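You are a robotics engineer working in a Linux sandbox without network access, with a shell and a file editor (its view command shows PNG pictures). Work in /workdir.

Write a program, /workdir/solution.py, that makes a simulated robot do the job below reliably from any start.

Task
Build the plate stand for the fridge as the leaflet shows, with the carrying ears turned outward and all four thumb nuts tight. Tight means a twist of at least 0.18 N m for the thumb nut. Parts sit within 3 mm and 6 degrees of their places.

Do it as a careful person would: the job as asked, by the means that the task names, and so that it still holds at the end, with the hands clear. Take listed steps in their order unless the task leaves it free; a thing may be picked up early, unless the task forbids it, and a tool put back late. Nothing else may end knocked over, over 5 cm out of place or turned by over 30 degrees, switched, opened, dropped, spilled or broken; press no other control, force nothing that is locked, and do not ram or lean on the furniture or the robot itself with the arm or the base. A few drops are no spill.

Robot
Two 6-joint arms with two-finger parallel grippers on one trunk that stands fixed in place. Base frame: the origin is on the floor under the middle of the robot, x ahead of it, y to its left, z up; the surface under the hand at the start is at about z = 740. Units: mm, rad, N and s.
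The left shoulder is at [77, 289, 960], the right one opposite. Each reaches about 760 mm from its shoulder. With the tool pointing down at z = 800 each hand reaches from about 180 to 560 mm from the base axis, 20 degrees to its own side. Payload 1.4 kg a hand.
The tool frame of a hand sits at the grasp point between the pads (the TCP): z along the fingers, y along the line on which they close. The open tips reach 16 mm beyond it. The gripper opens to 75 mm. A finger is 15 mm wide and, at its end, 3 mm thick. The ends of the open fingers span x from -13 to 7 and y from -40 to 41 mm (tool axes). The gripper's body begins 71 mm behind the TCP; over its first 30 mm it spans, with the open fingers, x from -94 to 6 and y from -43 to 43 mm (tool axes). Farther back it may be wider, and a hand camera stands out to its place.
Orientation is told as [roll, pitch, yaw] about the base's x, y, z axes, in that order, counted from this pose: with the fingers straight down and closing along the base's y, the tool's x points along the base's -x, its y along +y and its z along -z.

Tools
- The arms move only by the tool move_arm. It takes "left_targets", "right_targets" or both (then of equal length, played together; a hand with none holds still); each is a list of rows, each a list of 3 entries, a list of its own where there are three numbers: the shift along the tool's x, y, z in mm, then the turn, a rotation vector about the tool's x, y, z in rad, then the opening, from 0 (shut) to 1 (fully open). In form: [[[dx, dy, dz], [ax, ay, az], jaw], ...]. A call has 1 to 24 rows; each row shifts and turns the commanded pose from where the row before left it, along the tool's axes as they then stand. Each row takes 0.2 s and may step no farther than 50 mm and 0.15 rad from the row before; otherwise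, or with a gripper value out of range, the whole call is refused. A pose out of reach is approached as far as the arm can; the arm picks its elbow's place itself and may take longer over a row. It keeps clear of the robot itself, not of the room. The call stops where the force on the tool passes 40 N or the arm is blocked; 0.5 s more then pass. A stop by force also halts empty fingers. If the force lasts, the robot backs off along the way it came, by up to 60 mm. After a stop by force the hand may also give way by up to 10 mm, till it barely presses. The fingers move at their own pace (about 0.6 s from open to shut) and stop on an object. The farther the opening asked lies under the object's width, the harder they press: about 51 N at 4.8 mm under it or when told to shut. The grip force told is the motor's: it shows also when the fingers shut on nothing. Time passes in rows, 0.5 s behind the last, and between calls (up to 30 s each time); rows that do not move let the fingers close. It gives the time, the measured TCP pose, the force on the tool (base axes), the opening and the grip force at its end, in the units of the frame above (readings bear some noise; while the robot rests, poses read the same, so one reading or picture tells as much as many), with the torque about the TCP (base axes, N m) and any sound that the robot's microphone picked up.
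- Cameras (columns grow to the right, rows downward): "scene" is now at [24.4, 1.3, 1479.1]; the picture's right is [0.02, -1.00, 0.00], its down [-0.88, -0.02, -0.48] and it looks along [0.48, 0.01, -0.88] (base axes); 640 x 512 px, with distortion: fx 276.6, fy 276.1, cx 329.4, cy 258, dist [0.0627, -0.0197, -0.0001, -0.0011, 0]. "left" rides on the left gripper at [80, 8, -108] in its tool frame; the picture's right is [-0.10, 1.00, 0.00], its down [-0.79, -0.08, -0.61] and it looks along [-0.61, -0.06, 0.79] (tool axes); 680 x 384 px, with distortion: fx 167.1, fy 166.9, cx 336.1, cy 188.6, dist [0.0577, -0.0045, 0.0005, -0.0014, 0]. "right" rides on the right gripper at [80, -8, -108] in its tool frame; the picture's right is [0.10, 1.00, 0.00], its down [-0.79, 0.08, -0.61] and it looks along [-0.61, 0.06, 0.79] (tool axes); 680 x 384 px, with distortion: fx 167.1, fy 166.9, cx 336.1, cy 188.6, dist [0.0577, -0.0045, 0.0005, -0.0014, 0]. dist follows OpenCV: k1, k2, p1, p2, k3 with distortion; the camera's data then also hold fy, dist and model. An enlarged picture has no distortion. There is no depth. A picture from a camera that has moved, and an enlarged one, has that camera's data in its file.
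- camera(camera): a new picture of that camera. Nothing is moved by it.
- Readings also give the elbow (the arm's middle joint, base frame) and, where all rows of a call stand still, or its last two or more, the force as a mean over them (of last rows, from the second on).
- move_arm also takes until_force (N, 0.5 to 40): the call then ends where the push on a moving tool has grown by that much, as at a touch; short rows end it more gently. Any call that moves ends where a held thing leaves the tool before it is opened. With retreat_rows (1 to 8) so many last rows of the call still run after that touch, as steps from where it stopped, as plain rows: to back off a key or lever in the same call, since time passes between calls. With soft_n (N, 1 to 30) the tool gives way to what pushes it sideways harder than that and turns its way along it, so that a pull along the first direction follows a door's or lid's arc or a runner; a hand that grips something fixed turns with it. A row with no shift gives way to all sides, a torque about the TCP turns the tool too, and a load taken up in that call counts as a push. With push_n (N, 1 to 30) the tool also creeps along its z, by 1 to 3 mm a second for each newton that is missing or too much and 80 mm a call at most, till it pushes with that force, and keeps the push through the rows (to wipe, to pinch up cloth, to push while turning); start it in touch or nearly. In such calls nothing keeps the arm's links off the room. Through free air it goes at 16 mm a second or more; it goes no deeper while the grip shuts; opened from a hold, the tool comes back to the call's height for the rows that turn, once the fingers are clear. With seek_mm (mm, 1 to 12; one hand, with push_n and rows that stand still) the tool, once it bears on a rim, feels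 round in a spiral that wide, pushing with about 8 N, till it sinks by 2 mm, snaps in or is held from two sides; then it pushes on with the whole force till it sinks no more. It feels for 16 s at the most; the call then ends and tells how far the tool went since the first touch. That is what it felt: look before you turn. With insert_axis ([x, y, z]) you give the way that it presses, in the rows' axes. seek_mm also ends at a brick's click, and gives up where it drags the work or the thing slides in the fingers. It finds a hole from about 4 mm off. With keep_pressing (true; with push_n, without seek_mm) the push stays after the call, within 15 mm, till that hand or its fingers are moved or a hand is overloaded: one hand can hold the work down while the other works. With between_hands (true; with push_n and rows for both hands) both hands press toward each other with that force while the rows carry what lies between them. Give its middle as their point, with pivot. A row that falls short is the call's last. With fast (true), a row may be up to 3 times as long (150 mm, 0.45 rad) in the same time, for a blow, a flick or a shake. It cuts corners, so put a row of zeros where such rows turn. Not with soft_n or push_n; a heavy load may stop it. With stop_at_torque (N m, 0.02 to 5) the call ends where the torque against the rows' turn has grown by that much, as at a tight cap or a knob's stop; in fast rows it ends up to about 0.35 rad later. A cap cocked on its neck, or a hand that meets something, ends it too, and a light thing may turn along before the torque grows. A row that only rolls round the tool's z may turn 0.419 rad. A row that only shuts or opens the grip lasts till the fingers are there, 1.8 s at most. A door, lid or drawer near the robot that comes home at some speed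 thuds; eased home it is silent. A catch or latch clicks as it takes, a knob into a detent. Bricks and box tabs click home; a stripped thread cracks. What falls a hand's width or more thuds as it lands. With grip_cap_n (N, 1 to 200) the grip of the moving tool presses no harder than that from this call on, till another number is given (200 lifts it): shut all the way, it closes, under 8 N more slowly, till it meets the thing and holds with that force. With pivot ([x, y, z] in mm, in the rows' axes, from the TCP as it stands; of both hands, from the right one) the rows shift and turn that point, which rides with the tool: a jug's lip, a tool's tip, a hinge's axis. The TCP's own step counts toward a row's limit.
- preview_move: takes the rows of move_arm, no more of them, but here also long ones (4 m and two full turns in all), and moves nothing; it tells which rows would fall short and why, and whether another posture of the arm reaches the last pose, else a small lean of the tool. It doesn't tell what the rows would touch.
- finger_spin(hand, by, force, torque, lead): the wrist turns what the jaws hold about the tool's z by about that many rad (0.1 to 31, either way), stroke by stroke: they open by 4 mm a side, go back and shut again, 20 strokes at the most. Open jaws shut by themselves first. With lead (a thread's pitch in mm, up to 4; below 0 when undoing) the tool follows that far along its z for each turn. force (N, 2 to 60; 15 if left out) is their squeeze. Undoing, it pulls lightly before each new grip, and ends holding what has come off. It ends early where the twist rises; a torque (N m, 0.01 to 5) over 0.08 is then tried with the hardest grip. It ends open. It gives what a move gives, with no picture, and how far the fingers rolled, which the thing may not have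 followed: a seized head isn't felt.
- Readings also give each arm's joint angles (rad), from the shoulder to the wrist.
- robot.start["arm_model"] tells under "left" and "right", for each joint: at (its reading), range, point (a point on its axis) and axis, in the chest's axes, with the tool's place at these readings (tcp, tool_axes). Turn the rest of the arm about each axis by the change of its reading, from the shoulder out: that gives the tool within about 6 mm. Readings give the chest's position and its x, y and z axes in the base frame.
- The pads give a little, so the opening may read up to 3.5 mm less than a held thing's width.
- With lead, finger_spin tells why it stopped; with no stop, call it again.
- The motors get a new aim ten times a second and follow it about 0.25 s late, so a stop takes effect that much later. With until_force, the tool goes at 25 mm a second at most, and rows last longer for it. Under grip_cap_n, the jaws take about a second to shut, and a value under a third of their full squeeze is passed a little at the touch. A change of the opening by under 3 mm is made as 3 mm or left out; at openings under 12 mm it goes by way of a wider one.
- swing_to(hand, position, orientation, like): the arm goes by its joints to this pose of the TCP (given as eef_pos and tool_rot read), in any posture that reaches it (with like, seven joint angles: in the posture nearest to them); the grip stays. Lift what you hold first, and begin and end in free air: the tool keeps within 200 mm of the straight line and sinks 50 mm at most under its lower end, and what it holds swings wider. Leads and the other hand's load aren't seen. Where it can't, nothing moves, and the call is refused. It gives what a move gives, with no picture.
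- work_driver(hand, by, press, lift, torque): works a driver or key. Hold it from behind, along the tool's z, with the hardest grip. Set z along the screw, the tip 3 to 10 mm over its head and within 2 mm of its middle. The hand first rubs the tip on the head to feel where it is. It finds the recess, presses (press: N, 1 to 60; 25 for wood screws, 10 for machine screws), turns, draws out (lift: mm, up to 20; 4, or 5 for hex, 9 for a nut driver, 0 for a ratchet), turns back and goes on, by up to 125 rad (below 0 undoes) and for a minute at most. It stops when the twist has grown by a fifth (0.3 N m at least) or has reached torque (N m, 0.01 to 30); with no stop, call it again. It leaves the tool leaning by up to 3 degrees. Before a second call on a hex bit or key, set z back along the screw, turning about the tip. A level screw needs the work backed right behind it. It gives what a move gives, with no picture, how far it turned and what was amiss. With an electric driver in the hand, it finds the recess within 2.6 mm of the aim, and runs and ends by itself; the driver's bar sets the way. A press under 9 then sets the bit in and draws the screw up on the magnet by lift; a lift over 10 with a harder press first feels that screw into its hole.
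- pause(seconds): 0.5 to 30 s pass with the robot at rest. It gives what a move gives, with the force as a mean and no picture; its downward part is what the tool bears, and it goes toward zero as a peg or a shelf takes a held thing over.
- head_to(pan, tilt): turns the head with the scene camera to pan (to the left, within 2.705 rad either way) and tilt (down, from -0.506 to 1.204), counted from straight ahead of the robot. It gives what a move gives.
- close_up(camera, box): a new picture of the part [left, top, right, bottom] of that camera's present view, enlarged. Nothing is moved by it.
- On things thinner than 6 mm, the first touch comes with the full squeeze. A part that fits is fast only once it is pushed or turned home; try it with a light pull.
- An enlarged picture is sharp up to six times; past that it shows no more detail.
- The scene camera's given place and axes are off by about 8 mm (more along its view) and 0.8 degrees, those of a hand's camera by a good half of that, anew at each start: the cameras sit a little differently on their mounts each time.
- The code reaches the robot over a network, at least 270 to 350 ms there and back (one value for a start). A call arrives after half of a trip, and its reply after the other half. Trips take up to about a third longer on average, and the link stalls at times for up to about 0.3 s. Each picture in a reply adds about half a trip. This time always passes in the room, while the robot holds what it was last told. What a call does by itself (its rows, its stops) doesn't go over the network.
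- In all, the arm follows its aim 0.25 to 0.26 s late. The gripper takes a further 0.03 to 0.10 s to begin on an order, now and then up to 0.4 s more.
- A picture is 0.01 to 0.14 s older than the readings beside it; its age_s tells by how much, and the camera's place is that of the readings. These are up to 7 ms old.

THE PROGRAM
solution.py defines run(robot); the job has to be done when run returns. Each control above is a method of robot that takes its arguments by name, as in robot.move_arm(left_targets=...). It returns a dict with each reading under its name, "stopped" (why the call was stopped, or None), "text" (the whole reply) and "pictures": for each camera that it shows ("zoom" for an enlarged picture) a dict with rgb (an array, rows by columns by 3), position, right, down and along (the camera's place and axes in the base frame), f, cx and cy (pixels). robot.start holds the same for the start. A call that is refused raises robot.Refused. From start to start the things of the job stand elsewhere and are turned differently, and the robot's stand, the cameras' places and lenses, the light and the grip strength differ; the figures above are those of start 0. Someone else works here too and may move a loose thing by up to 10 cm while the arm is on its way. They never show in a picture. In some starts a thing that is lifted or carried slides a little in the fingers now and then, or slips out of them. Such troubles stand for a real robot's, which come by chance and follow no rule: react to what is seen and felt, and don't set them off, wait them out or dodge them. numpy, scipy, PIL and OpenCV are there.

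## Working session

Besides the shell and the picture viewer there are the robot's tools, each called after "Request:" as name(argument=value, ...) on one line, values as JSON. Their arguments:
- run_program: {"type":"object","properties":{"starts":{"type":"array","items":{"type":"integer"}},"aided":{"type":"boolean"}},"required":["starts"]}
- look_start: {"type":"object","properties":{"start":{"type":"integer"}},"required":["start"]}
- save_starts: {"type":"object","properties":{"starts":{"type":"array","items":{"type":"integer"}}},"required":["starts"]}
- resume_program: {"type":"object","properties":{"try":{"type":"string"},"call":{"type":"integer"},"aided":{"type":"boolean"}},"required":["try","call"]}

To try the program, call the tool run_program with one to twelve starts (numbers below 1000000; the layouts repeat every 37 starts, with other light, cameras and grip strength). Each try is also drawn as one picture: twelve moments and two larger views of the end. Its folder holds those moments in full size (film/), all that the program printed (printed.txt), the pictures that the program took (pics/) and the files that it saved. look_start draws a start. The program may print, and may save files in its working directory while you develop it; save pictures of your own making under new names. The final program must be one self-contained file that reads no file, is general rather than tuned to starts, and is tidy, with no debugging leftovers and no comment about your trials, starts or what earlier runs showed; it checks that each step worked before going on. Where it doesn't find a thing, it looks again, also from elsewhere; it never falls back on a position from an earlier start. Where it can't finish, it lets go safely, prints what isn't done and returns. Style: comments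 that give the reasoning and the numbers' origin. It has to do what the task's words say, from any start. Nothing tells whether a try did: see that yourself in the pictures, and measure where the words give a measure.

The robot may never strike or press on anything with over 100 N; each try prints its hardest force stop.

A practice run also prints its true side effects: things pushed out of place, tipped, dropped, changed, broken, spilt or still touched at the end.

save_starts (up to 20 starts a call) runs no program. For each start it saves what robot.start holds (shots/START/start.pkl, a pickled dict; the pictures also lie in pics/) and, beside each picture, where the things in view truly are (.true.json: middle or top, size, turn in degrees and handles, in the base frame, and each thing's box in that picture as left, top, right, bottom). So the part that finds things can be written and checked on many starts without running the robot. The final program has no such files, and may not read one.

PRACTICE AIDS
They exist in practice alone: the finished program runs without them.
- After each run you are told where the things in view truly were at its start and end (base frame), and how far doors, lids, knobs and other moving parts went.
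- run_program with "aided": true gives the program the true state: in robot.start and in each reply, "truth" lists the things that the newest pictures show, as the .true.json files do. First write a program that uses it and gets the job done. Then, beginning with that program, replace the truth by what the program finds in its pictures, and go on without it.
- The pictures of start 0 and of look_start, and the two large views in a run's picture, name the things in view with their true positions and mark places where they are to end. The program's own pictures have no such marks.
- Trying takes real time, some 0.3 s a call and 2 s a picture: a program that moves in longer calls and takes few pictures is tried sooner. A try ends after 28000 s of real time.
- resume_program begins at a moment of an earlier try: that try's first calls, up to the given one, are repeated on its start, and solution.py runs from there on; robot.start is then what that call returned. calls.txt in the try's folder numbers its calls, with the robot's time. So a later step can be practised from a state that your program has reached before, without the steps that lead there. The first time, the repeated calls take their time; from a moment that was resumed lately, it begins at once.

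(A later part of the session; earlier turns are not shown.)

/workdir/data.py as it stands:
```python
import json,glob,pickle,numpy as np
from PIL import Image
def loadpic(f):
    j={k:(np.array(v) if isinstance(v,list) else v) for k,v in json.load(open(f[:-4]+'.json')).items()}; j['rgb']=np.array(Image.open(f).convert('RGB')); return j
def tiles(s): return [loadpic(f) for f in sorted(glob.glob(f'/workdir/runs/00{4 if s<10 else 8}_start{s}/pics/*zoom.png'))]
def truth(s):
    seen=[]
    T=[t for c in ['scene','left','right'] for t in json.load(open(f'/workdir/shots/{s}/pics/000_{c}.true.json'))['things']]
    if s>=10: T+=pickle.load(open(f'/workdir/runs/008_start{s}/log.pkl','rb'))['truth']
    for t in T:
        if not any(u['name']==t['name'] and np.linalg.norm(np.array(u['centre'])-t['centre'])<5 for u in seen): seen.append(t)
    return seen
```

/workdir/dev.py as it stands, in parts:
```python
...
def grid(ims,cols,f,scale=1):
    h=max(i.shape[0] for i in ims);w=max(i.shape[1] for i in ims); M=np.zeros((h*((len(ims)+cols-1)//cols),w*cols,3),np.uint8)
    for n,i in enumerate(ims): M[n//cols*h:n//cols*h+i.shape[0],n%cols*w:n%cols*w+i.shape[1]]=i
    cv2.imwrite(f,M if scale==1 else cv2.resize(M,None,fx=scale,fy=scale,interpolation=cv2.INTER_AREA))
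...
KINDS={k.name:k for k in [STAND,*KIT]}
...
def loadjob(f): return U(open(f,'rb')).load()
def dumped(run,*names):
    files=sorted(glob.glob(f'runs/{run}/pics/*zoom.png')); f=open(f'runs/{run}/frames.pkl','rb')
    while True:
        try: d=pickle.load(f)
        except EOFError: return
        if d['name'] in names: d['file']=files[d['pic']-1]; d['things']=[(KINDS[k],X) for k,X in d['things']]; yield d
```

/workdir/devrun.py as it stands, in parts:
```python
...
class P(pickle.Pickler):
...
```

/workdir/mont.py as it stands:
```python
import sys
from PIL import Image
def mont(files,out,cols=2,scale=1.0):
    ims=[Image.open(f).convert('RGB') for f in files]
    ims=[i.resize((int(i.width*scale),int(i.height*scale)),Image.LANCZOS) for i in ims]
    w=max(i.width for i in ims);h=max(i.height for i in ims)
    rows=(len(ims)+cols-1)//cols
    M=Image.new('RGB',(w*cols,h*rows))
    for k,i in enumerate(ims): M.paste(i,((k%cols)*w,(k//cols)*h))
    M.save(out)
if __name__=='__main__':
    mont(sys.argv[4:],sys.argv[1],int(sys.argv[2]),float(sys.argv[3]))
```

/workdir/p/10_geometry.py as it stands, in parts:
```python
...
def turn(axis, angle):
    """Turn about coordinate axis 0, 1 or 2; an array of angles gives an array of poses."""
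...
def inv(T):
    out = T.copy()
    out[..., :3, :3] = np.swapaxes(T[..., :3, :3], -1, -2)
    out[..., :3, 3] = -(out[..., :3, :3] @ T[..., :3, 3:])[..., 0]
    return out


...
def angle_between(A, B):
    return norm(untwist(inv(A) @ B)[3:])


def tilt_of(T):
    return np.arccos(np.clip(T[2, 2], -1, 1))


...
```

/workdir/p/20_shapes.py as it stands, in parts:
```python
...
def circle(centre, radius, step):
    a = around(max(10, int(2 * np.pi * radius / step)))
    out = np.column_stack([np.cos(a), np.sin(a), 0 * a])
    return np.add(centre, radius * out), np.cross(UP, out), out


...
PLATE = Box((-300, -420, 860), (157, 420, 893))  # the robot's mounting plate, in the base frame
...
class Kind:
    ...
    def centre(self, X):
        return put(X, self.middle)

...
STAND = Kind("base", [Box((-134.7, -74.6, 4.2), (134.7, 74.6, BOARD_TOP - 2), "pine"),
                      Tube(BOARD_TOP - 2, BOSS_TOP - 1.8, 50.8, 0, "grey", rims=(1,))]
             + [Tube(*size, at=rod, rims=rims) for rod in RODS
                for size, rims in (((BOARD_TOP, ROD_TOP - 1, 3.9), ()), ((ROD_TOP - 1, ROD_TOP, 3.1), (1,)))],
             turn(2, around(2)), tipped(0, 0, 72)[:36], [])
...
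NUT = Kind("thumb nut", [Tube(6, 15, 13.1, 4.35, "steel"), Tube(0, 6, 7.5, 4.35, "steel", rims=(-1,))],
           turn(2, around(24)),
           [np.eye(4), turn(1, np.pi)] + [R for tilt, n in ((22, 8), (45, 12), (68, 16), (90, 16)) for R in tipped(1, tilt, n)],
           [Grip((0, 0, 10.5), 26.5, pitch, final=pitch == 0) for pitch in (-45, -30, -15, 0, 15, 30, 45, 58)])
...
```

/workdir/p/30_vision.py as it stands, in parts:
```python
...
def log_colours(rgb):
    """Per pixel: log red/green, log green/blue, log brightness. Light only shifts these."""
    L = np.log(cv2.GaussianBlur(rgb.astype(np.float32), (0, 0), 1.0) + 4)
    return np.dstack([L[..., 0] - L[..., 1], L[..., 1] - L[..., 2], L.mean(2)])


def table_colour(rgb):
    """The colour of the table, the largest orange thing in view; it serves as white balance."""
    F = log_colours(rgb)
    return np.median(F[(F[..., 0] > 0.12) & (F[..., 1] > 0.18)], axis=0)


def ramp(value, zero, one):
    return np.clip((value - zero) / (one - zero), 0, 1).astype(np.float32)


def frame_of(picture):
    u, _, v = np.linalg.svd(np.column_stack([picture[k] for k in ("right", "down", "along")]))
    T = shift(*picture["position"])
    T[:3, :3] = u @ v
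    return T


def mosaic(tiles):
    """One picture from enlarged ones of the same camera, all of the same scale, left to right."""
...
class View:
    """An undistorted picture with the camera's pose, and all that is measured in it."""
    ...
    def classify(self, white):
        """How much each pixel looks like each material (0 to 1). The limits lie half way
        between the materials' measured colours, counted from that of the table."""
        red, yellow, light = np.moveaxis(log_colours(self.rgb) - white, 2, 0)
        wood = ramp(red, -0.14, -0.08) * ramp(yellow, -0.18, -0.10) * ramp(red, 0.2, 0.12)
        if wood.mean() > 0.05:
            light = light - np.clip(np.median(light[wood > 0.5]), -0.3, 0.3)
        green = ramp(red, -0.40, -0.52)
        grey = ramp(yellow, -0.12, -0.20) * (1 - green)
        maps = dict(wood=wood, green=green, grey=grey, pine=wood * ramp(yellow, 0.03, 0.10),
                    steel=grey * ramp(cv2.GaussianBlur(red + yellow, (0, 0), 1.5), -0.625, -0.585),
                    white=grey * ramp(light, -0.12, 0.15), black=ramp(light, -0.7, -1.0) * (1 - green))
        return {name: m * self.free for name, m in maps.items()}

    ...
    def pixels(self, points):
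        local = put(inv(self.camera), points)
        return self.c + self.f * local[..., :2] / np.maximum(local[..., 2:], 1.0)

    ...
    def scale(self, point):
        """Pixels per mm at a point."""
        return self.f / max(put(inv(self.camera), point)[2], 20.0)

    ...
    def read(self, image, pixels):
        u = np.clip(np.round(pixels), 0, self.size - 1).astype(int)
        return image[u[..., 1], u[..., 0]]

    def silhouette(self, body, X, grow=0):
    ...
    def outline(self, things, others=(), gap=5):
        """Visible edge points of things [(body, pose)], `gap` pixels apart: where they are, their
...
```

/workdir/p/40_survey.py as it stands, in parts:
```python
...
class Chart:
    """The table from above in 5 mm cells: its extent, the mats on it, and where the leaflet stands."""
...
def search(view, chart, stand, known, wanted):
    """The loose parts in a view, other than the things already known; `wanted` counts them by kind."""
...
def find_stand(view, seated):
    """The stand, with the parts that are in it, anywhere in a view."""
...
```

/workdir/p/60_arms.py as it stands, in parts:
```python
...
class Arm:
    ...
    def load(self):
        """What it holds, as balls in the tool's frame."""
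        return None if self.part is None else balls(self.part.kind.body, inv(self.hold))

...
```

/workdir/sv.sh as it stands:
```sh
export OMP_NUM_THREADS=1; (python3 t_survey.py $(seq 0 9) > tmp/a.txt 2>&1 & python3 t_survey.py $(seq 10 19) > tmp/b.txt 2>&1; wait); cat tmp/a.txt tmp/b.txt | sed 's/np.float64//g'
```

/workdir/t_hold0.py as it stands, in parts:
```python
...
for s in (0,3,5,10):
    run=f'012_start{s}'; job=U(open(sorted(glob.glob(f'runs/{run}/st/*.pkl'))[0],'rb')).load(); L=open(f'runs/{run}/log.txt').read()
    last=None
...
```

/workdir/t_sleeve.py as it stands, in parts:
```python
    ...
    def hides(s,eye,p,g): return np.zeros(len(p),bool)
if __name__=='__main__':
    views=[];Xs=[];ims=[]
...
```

View /workdir/tmp/m.jpg

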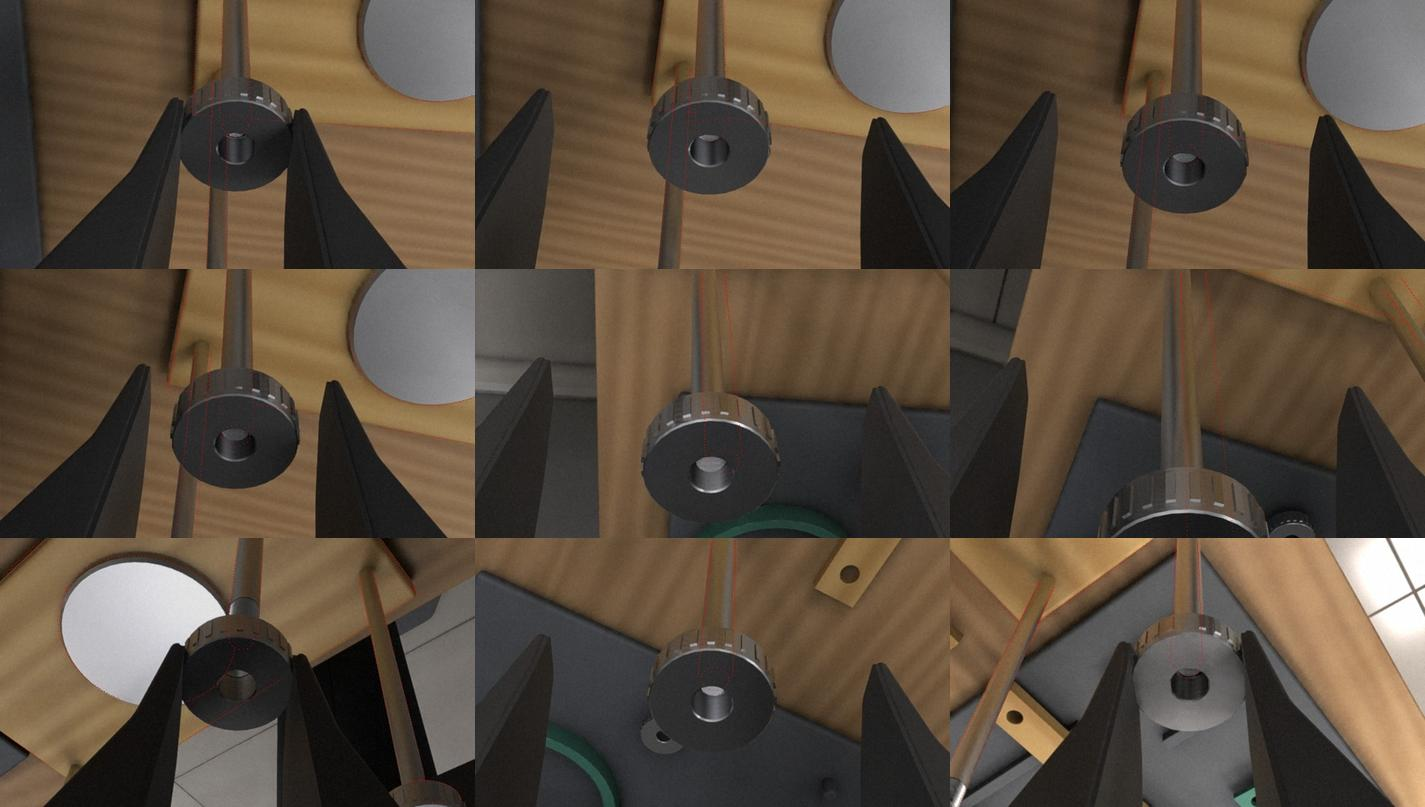

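```bash
cd /workdir && sed -n 12,60p dev.py; cd runs/013_start0/ov; python3 /workdir/mont.py /workdir/tmp/m.jpg 2 1 0115_closer.jpg 0131_closer.jpg 0142_closer.jpg 0104_bad_see_part.jpg
```

```text
    cv2.imwrite(f,M if scale==1 else cv2.resize(M,None,fx=scale,fy=scale,interpolation=cv2.INTER_AREA))
def frames(run,pat):
    """(call, picture file, line) for logged lines"""
    calls=[l.split() for l in open(f'runs/{run}/calls.txt')]; shots=[int(c[0]) for c in calls if c[-1]=='close_up']
    files=dict(zip(shots,sorted(glob.glob(f'runs/{run}/pics/*zoom.png'))))
    for l in open(f'runs/{run}/log.txt'):
        m=re.match(r'\[(\d+) t\d+\]\s*'+pat,l)
        if m: yield int(m[1]),files[int(m[1])],l
KINDS={k.name:k for k in [STAND,*KIT]}
class U(pickle.Unpickler):
    def persistent_load(s,i): return None if i=='robot' else globals()[i[6:]] if i.startswith('class ') else KINDS[i]
    def find_class(s,m,n): return globals()[n] if 'run_path' in m else super().find_class(m,n)
def loadjob(f): return U(open(f,'rb')).load()
def dumped(run,*names):
    files=sorted(glob.glob(f'runs/{run}/pics/*zoom.png')); f=open(f'runs/{run}/frames.pkl','rb')
    while True:
        try: d=pickle.load(f)
        except EOFError: return
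        if d['name'] in names: d['file']=files[d['pic']-1]; d['things']=[(KINDS[k],X) for k,X in d['things']]; yield d
```

View /workdir/tmp/m.jpg

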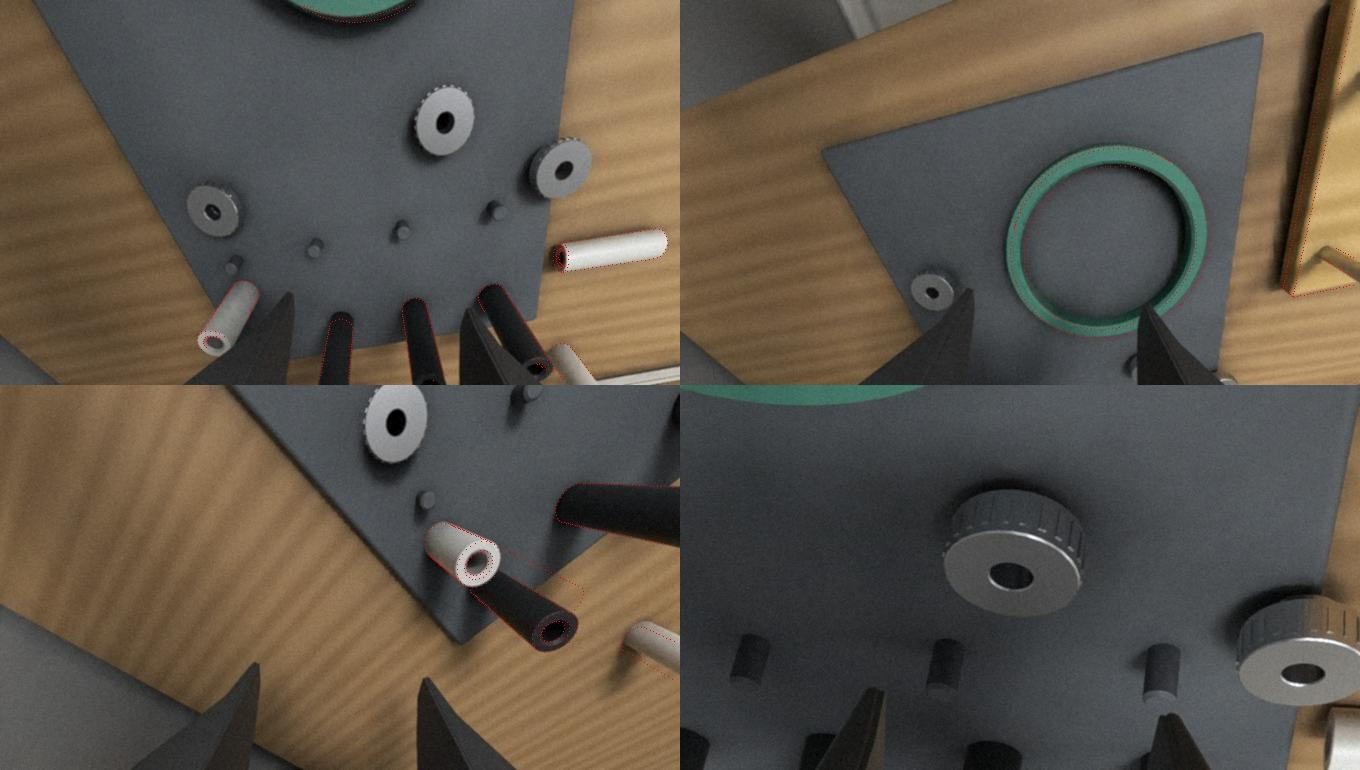

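```bash
cd /workdir && cat t_survey.py; cat data.py; python3 - <<'EOF'
import json,glob
for s in range(20):
    out=set()
    for f in glob.glob(f'/workdir/shots/{s}/pics/*.true.json'):
        d=json.load(open(f)); d=d if isinstance(d,list) else d.get('things',d)
        for t in d:
            if t['name']=='thumb nut': out.add((*map(int,t['centre']),t.get('tilt')))
    print(s,sorted(out))
EOF
```

```text
exec(open('/workdir/dev.py').read())
NAMES={'plate ring':RING,'plate bar':BAR,'carrying ear':EAR,'short sleeve':SHORT,'long sleeve':LONG,'thumb nut':NUT}
out={}
for s in map(int,sys.argv[1:]):
    t0=time.time(); P=mosaic(tiles(s)); white=table_colour(P['rgb']); tr=truth(s)
    v=View(P,frame_of(P),white); f=find_stand(v,[])
    t=[t for t in tr if t['name']=='plate stand base'][0]; B=shift(*t['centre'][:2],TABLE)@turn(2,np.radians(t['yaw']))
    if angle_between(B,f.X)>1.5: B=B@turn(2,np.pi)
    C=B@inv(f.X); v=View(P,C@frame_of(P),white,[([PLATE],np.eye(4))]); t1=time.time()
    chart=Chart(v,[(STAND.body,B)]); parts=search(v,chart,B,[(STAND.body,B)],KIT)
    chart=Chart(v,[(STAND.body,B)]+[p.thing for p in parts]); cv2.imwrite(f'tmp/ch{s}.png',np.uint8(np.dstack([chart.table*90,chart.mats*120,chart.clutter*255]))[::-1,::-1])
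    print(s,'stand %.2f'%f.good,'t %.1f %.1f'%(t1-t0,time.time()-t1),chart.sides,None if chart.leaflet is None else chart.leaflet.round().ravel())
    for n,k in NAMES.items():
        mine=[p for p in parts if p.kind is k]; T=[t for t in tr if t['name']==n]; txt=''; bad=len(mine)!=KIT[k]
        for p in mine:
            d=[p.centre-t['centre'] for t in T]; d=min(d,key=norm) if d else np.ones(3)*99
            txt+=' | %.2f T%d '%(p.good,np.degrees(tilt_of(p.X)))+('%.0f,%.0f,%.0f'%tuple(d) if norm(d)<25 else '@%.0f,%.0f'%tuple(p.centre[:2]))
            bad|=p.good<SURE or 6<norm(d)<25
        if bad: print('  ','!!' if len(mine)!=KIT[k] else '  ',k.name[:5],txt)
    cv2.imwrite(f'tmp/sv{s}.png',draw(v,[(STAND.body,B)]+[p.thing for p in parts],col=(0,0,255)))
    pickle.dump((B,[(p.kind.name,p.X,p.good) for p in parts],chart.__dict__),open(f'tmp/sv{s}.pkl','wb'))
import json,glob,pickle,numpy as np
from PIL import Image
def loadpic(f):
    j={k:(np.array(v) if isinstance(v,list) else v) for k,v in json.load(open(f[:-4]+'.json')).items()}; j['rgb']=np.array(Image.open(f).convert('RGB')); return j
def tiles(s): return [loadpic(f) for f in sorted(glob.glob(f'/workdir/runs/00{4 if s<10 else 8}_start{s}/pics/*zoom.png'))]
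def truth(s):
    seen=[]
    T=[t for c in ['scene','left','right'] for t in json.load(open(f'/workdir/shots/{s}/pics/000_{c}.true.json'))['things']]
    if s>=10: T+=pickle.load(open(f'/workdir/runs/008_start{s}/log.pkl','rb'))['truth']
    for t in T:
        if not any(u['name']==t['name'] and np.linalg.norm(np.array(u['centre'])-t['centre'])<5 for u in seen): seen.append(t)
    return seen
0 []
1 []
2 []
3 []
4 []
5 []
6 []
7 []
8 []
9 []
10 []
11 []
12 []
13 []
14 []
15 [(357, -309, 755, 0)]
16 []
17 []
18 []
19 []
```

```bash
cd /workdir && export OMP_NUM_THREADS=1 && ./sv.sh > tmp/sv_out.txt; cat > t_nutview.py <<'EOF'
exec(open('/workdir/dev.py').read())
ims=[]
for s in map(int,sys.argv[1:]):
    B,parts,ch=pickle.load(open(f'tmp/sv{s}.pkl','rb')); P=mosaic(tiles(s)); white=table_colour(P['rgb'])
    v=View(P,frame_of(P),white); f=find_stand(v,[]); 
    if angle_between(B,f.X)>1.5: f.X=f.X@turn(2,np.pi)
    v=View(P,B@inv(f.X)@frame_of(P),white); pickle.dump((P,v.camera,white),open(f'tmp/view{s}.pkl','wb'))
    ring=[X for n,X,g in parts if n=='ring'][0]; sg=np.sign(ring[1,3])
    xs=np.arange(700,200,-1.25); ys=np.arange(-60,-620,-1.25) if sg<0 else np.arange(620,60,-1.25)
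    G=np.dstack([*np.meshgrid(xs,ys,indexing='ij'),np.full((len(xs),len(ys)),760.)])
    im=cv2.remap(P['rgb'][...,::-1].copy(),np.float32(v.pixels(G)),None,cv2.INTER_CUBIC); im=cv2.convertScaleAbs(im,alpha=1.3)
    for n,X,g in parts:
        if n=='thumb nut':
            c=NUT.centre(X); u=(int((ys[0]-c[1])/1.25),int((xs[0]-c[0])/1.25)); cv2.circle(im,u,20,(0,0,255),1); cv2.putText(im,'%.2f T%d'%(g,np.degrees(tilt_of(X))),(u[0]-25,u[1]+32),0,.4,(0,255,255))
    cv2.putText(im,f'{s} n={sum(n=="thumb nut" for n,_,_ in parts)}',(5,20),0,.7,(255,255,255),2); ims.append(im)
grid(ims,4,'tmp/m.jpg')
EOF
python3 t_nutview.py $(seq 0 11)
```

```text
bash: ./sv.sh: Permission denied
```

View /workdir/tmp/m.jpg

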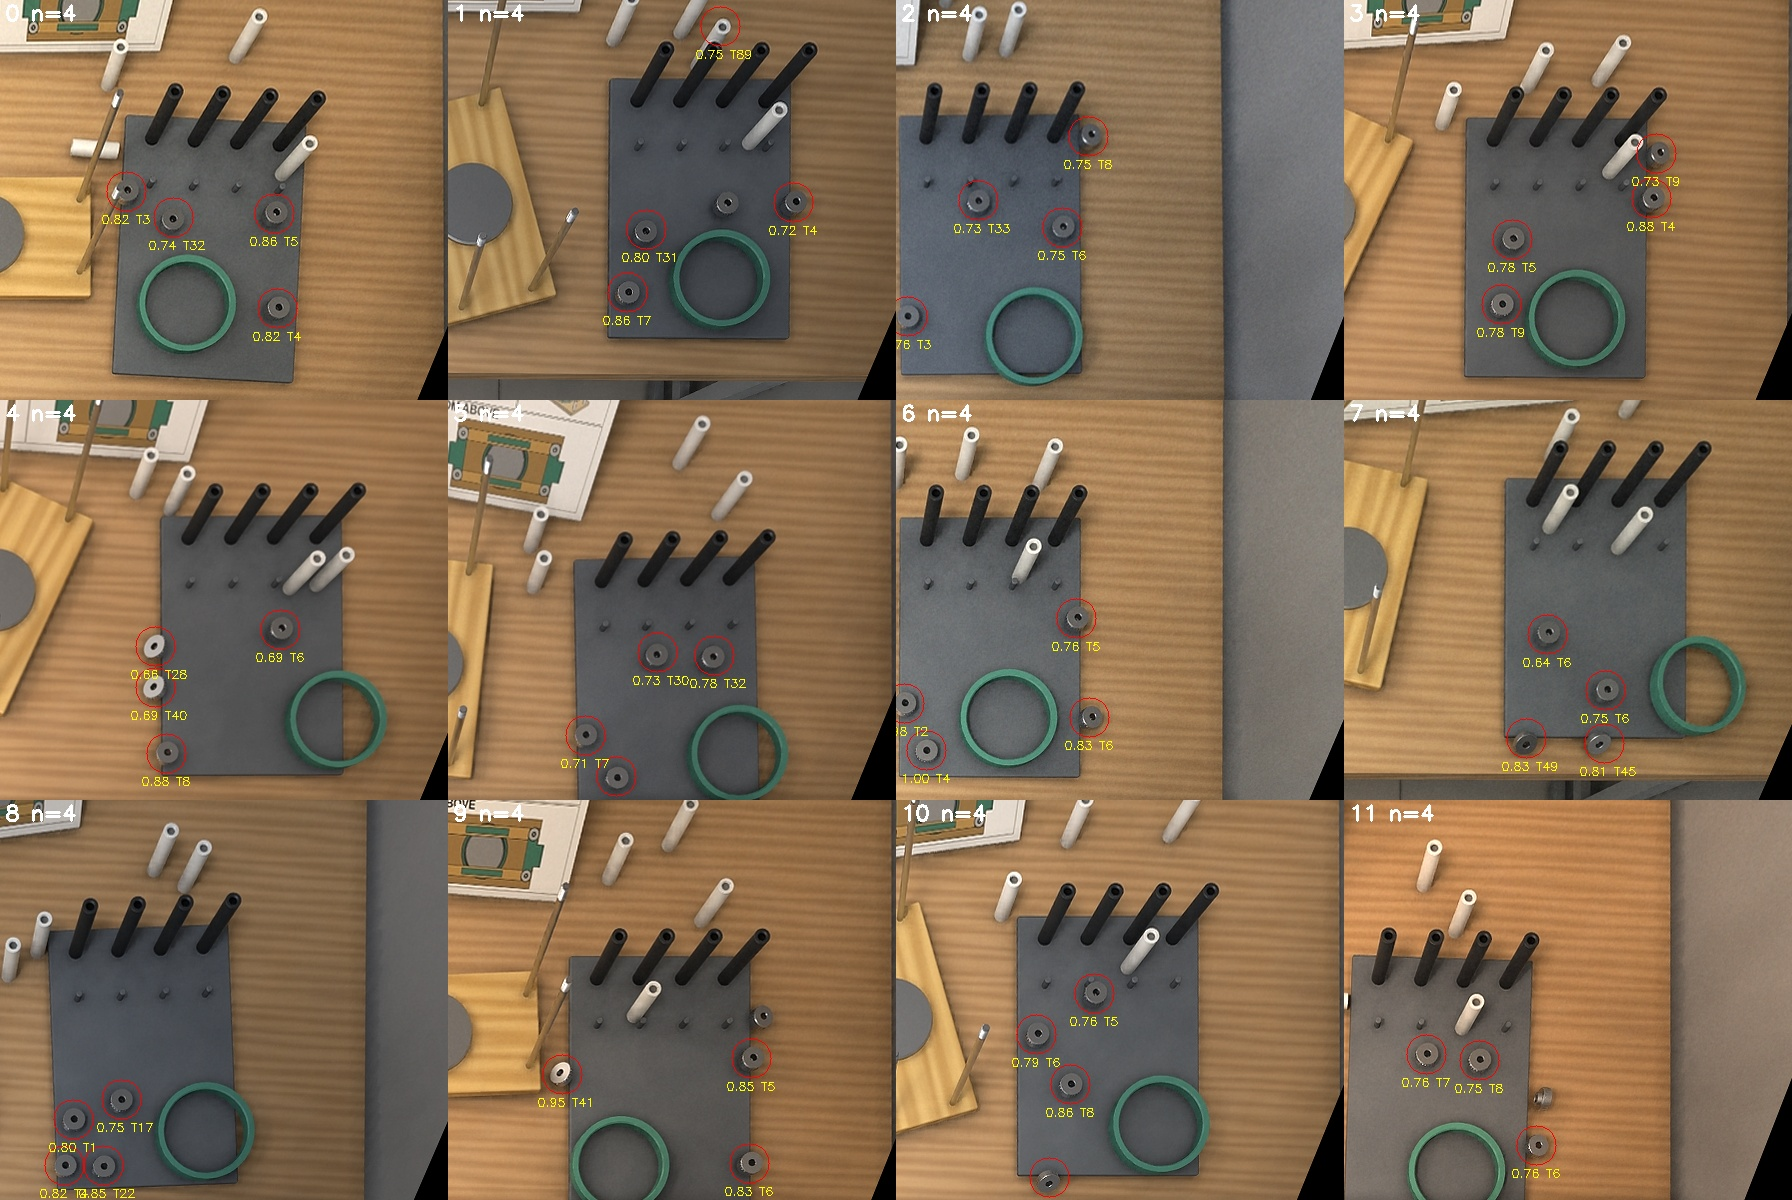

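```bash
cd /workdir && chmod +x sv.sh && export OMP_NUM_THREADS=1 && python3 t_nutview.py $(seq 12 19) && cp tmp/m.jpg tmp/m2.jpg && cat > t_nutcol.py <<'EOF'
exec(open('/workdir/dev.py').read())
ims=[]
def show(rgb,white):
    red,yellow,light=np.moveaxis(log_colours(rgb)-white,2,0); c=cv2.GaussianBlur(red+yellow,(0,0),1.5)
    grey=(yellow<-0.16)&(red>-0.45)&(light<0)&(light>-1.3); m=np.percentile(c[grey],30)
    im=cv2.applyColorMap(np.uint8(np.clip((c-m+0.1)/0.4,0,1)*255),cv2.COLORMAP_JET); cv2.putText(im,'%.2f'%m,(5,25),0,.8,(255,255,255),2); return im
for s in (0,4,5,11):
    P,cam,white=pickle.load(open(f'tmp/view{s}.pkl','rb')); im=show(P['rgb'],white); W=im.shape[1]
    ims+=[im[100:484,W-760:W-80]]
for run,calls in (('013_start0',(115,104,51,98)),('013_start1',(84,140,76,64))):
    job=loadjob(sorted(glob.glob(f'runs/{run}/st/*.pkl'))[0])
    for d in dumped(run,'closer','part','bad_see_part'):
        if d['call'] in calls:
            P=loadpic(d['file']); side='left' if d['camera'][1,3]>0 else 'right'; ims.append(show(P['rgb'],job.rig.whites[side]))
grid(ims,3,'tmp/m.jpg',0.8)
EOF
python3 t_nutcol.py
```

```text
(no output)
```

View /workdir/tmp/m.jpg

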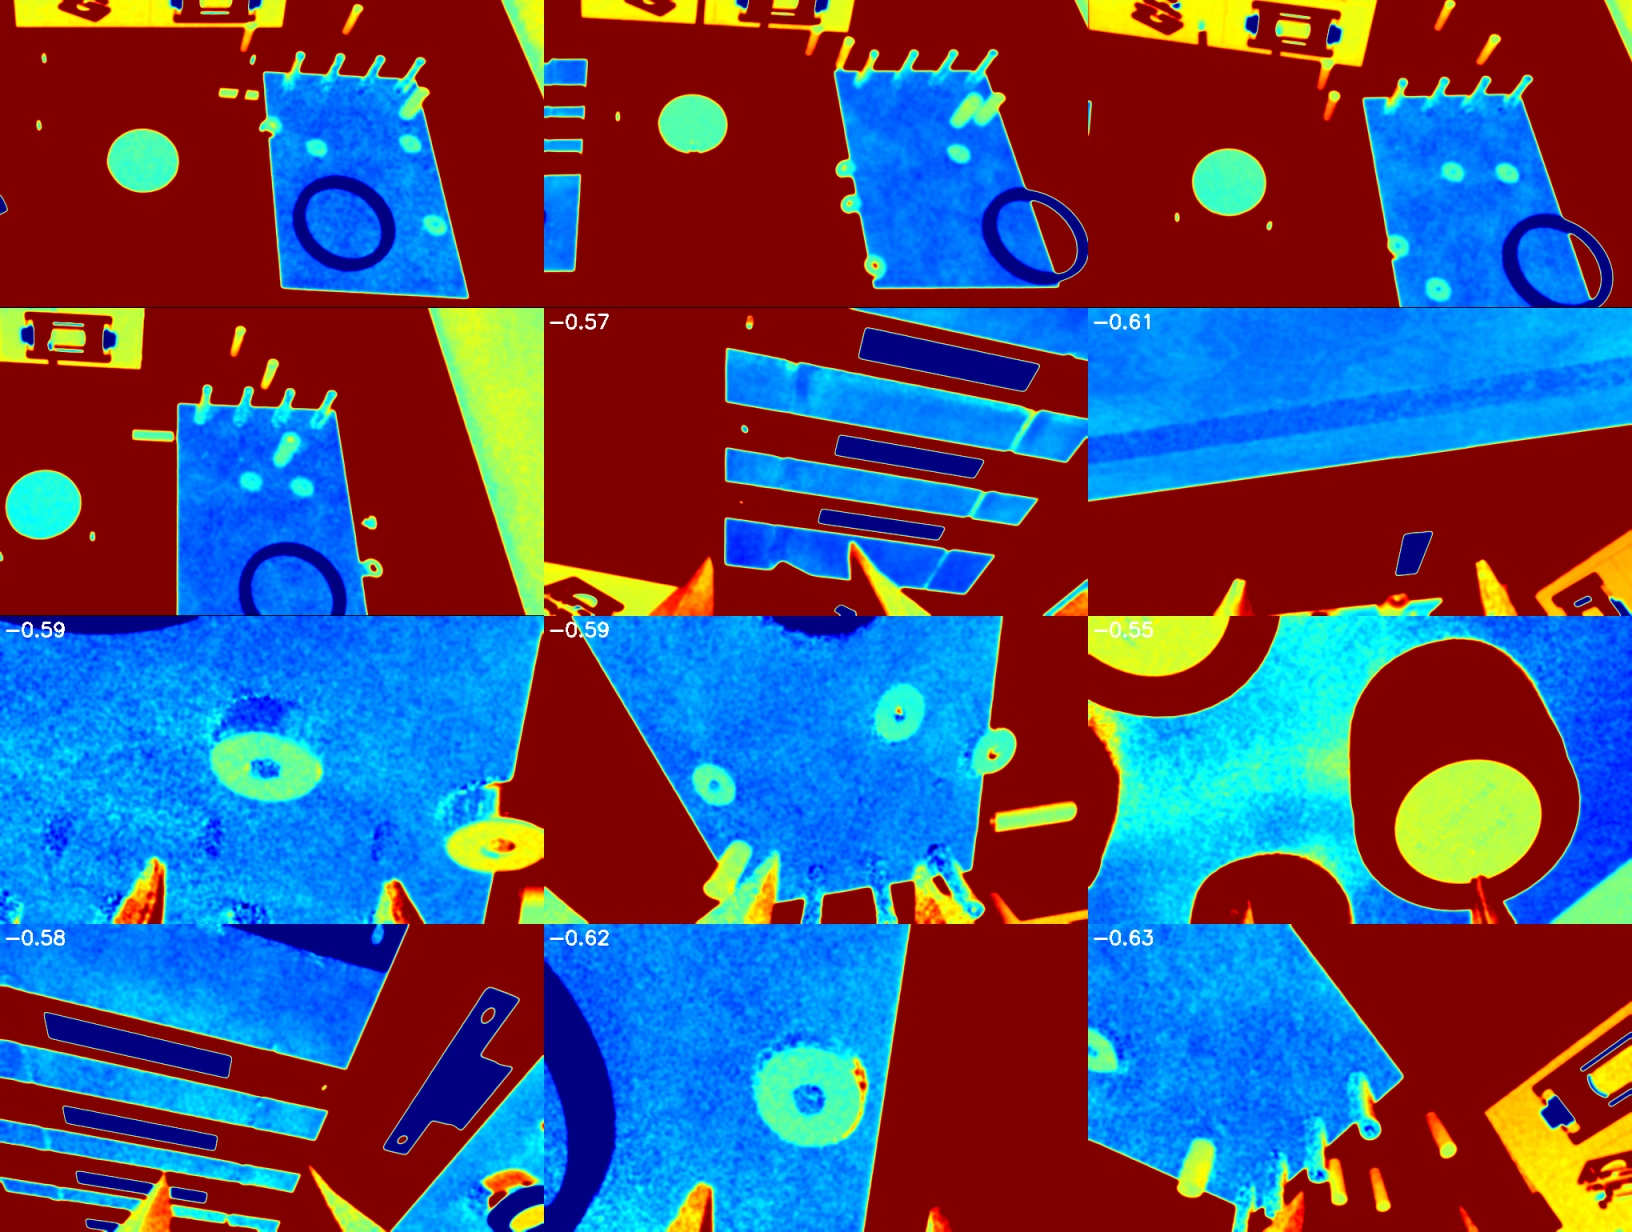

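View /workdir/tmp/m2.jpg

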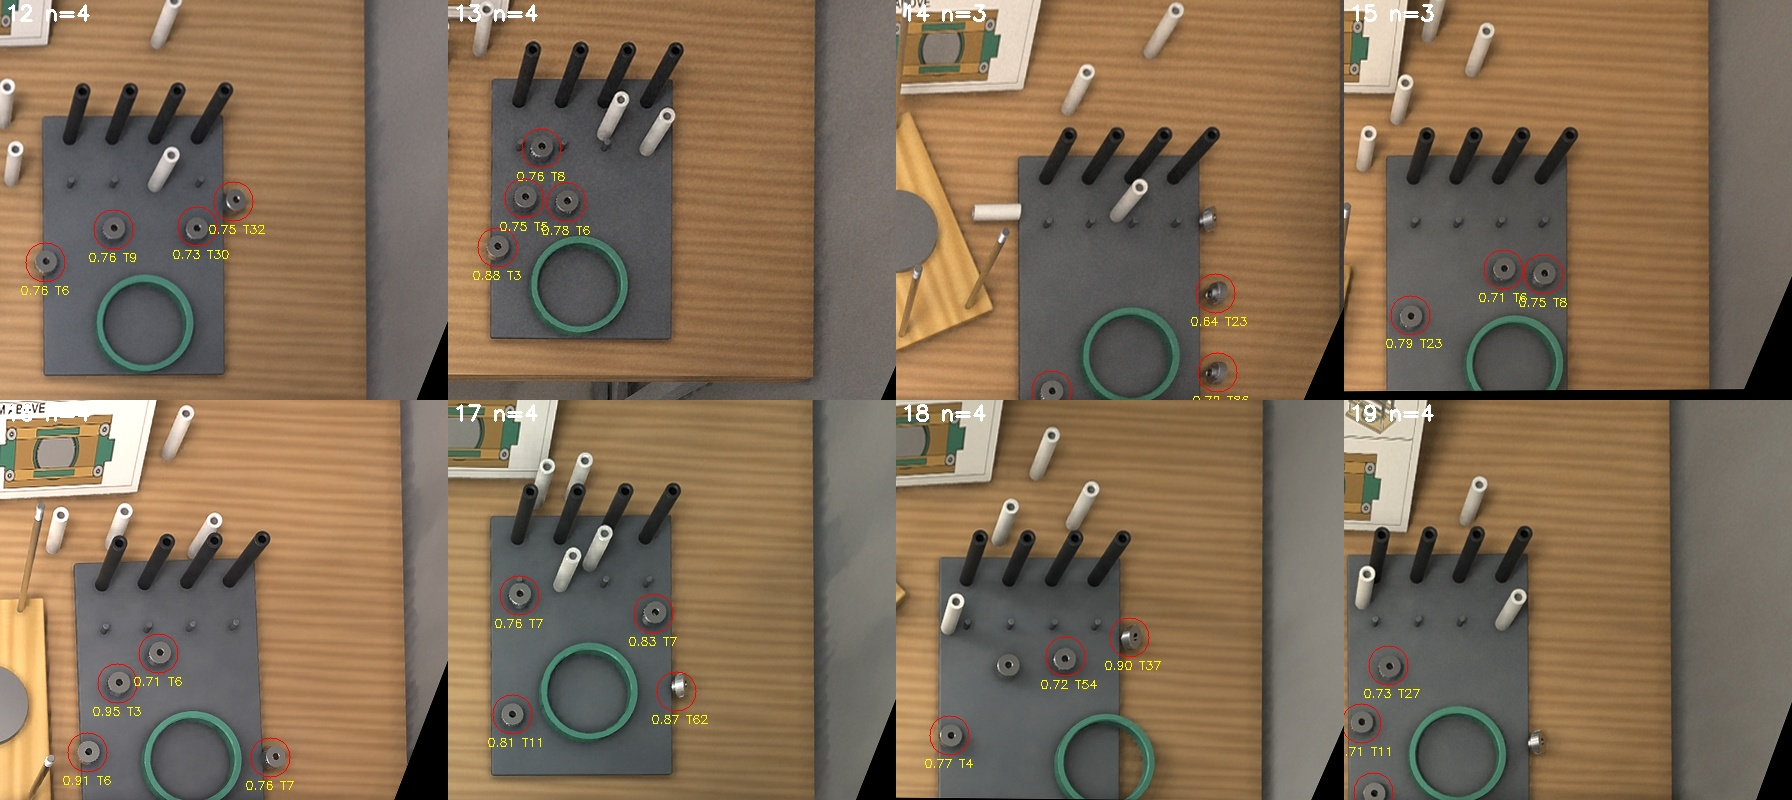

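```bash
cd /workdir && export OMP_NUM_THREADS=1 && python3 - <<'EOF'
s=open('p/30_vision.py').read()
a='''        maps = dict(wood=wood, green=green, grey=grey, pine=wood * ramp(yellow, 0.03, 0.10),
                    steel=grey * ramp(cv2.GaussianBlur(red + yellow, (0, 0), 1.5), -0.625, -0.585),
'''
b='''        # Steel is only 0.1 warmer than the mats, so it is counted from the coldest large grey thing in view.
        warmth = cv2.GaussianBlur(red + yellow, (0, 0), 1.5)
        cold = warmth[(grey * self.free > 0.9) & (light < 0) & (light > -1.3)]
        mat = np.clip(np.percentile(cold, 25), -0.7, -0.55) if len(cold) > 0.03 * grey.size else -0.62
        maps = dict(wood=wood, green=green, grey=grey, pine=wood * ramp(yellow, 0.03, 0.10),
                    steel=grey * ramp(warmth - mat, 0.035, 0.065),
'''
assert a in s
open('p/30_vision.py','w').write(s.replace(a,b))
EOF
cat > t_nuts.py <<'EOF'
exec(open('/workdir/dev.py').read())
# candidates for nuts with their features
rows=[]
_m=merit
def merit(view,kind,fit):
    g=_m(view,kind,fit)
    if kind is NUT and fit.count:
        px=view.scale(fit.X[:3,3]); ring=view.silhouette(kind.body,fit.X,int(7*px))&~view.silhouette(kind.body,fit.X,int(3*px))
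        rows.append((NUT.centre(fit.X),fit,g,view.colours['steel'][ring].mean(),view))
    return g
def crop(v,X,txt):
    c=v.pixels(NUT.centre(X)); k=2.6/v.scale(X[:3,3]); M=np.array([[k,0,70-k*c[0]],[0,k,70-k*c[1]]])
    im=cv2.convertScaleAbs(cv2.warpAffine(v.rgb[...,::-1].copy(),M,(140,160),flags=cv2.INTER_CUBIC),alpha=1.3)
    for u in v.outline([(NUT.body,X)],gap=4/k)[1]: cv2.circle(im,tuple(np.round(M@np.r_[u,1]).astype(int)),0,(0,0,255),-1)
    for i,t in enumerate(txt): cv2.putText(im,t,(1,11+i*134+max(0,i-1)*-122),0,.38,(0,255,255))
    return im
if __name__=='__main__':
  ims=[]
  for s in map(int,sys.argv[2:]):
    P,cam,white=pickle.load(open(f'tmp/view{s}.pkl','rb')); B,parts,ch=pickle.load(open(f'tmp/sv{s}.pkl','rb'))
    v=View(P,cam,white,[([PLATE],np.eye(4))]); known=[(STAND.body,B)]+[(KINDS[n].body,X) for n,X,g in parts if n!='thumb nut']
    rows.clear(); t0=time.time(); found=search(v,Chart(v,known),B,known,{NUT:9}); print(s,'%.1f'%(time.time()-t0),len(rows),[round(p.good,2) for p in found])
    for p in found[:6]:
        c,fit,g,ring,_=min(rows,key=lambda r:abs(r[2]-p.good)); ims.append(crop(v,p.X,['%d m%.2f T%d'%(s,p.good,np.degrees(tilt_of(p.X))),'%d,%d'%tuple(p.centre[:2]),'g%.2f c%.2f r%.2f'%(fit.good,fit.colour,ring)]))
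  pickle.dump(ims,open(sys.argv[1],'wb'))
EOF
cat > nuts.sh <<'EOF'
export OMP_NUM_THREADS=1; (python3 t_nuts.py tmp/a.pkl $(seq 0 9) > tmp/a.txt 2>&1 & python3 t_nuts.py tmp/b.pkl $(seq 10 19) > tmp/b.txt 2>&1; wait); cat tmp/a.txt tmp/b.txt
python3 -c "
exec(open('dev.py').read()); grid(pickle.load(open('tmp/a.pkl','rb'))+pickle.load(open('tmp/b.pkl','rb')),13,'tmp/m.jpg')"
EOF
sh nuts.sh
```

```text
0 3.1 9 [0.86, 0.82, 0.82, 0.74]
1 3.8 11 [0.86, 0.8, 0.76, 0.73, 0.72]
2 2.6 11 [0.76, 0.76, 0.75, 0.73]
3 1.5 5 [0.88, 0.78, 0.78, 0.64]
4 3.4 11 [0.88, 0.69, 0.69, 0.66]
5 3.2 9 [0.87, 0.78, 0.73, 0.73]
6 1.5 6 [0.98, 0.98, 0.83, 0.76]
7 1.8 14 [0.85, 0.83, 0.73, 0.62, 0.5]
8 2.2 9 [0.86, 0.83, 0.8, 0.75]
9 2.5 15 [0.95, 0.85, 0.83, 0.78, 0.63, 0.62]
10 2.6 6 [0.91, 0.79, 0.77, 0.74]
11 3.5 10 [0.78, 0.75, 0.74, 0.67, 0.55]
12 2.3 6 [0.76, 0.76, 0.73, 0.73]
13 4.3 19 [0.88, 0.78, 0.74, 0.67]
14 2.4 6 [0.88, 0.74, 0.72]
15 3.0 8 [0.79, 0.73, 0.69]
16 2.8 11 [0.95, 0.88, 0.76, 0.71]
17 4.6 16 [0.95, 0.84, 0.81, 0.76, 0.64, 0.6, 0.58]
18 1.7 9 [0.9, 0.77, 0.72, 0.69]
19 1.6 11 [0.78, 0.77, 0.75, 0.6]
```

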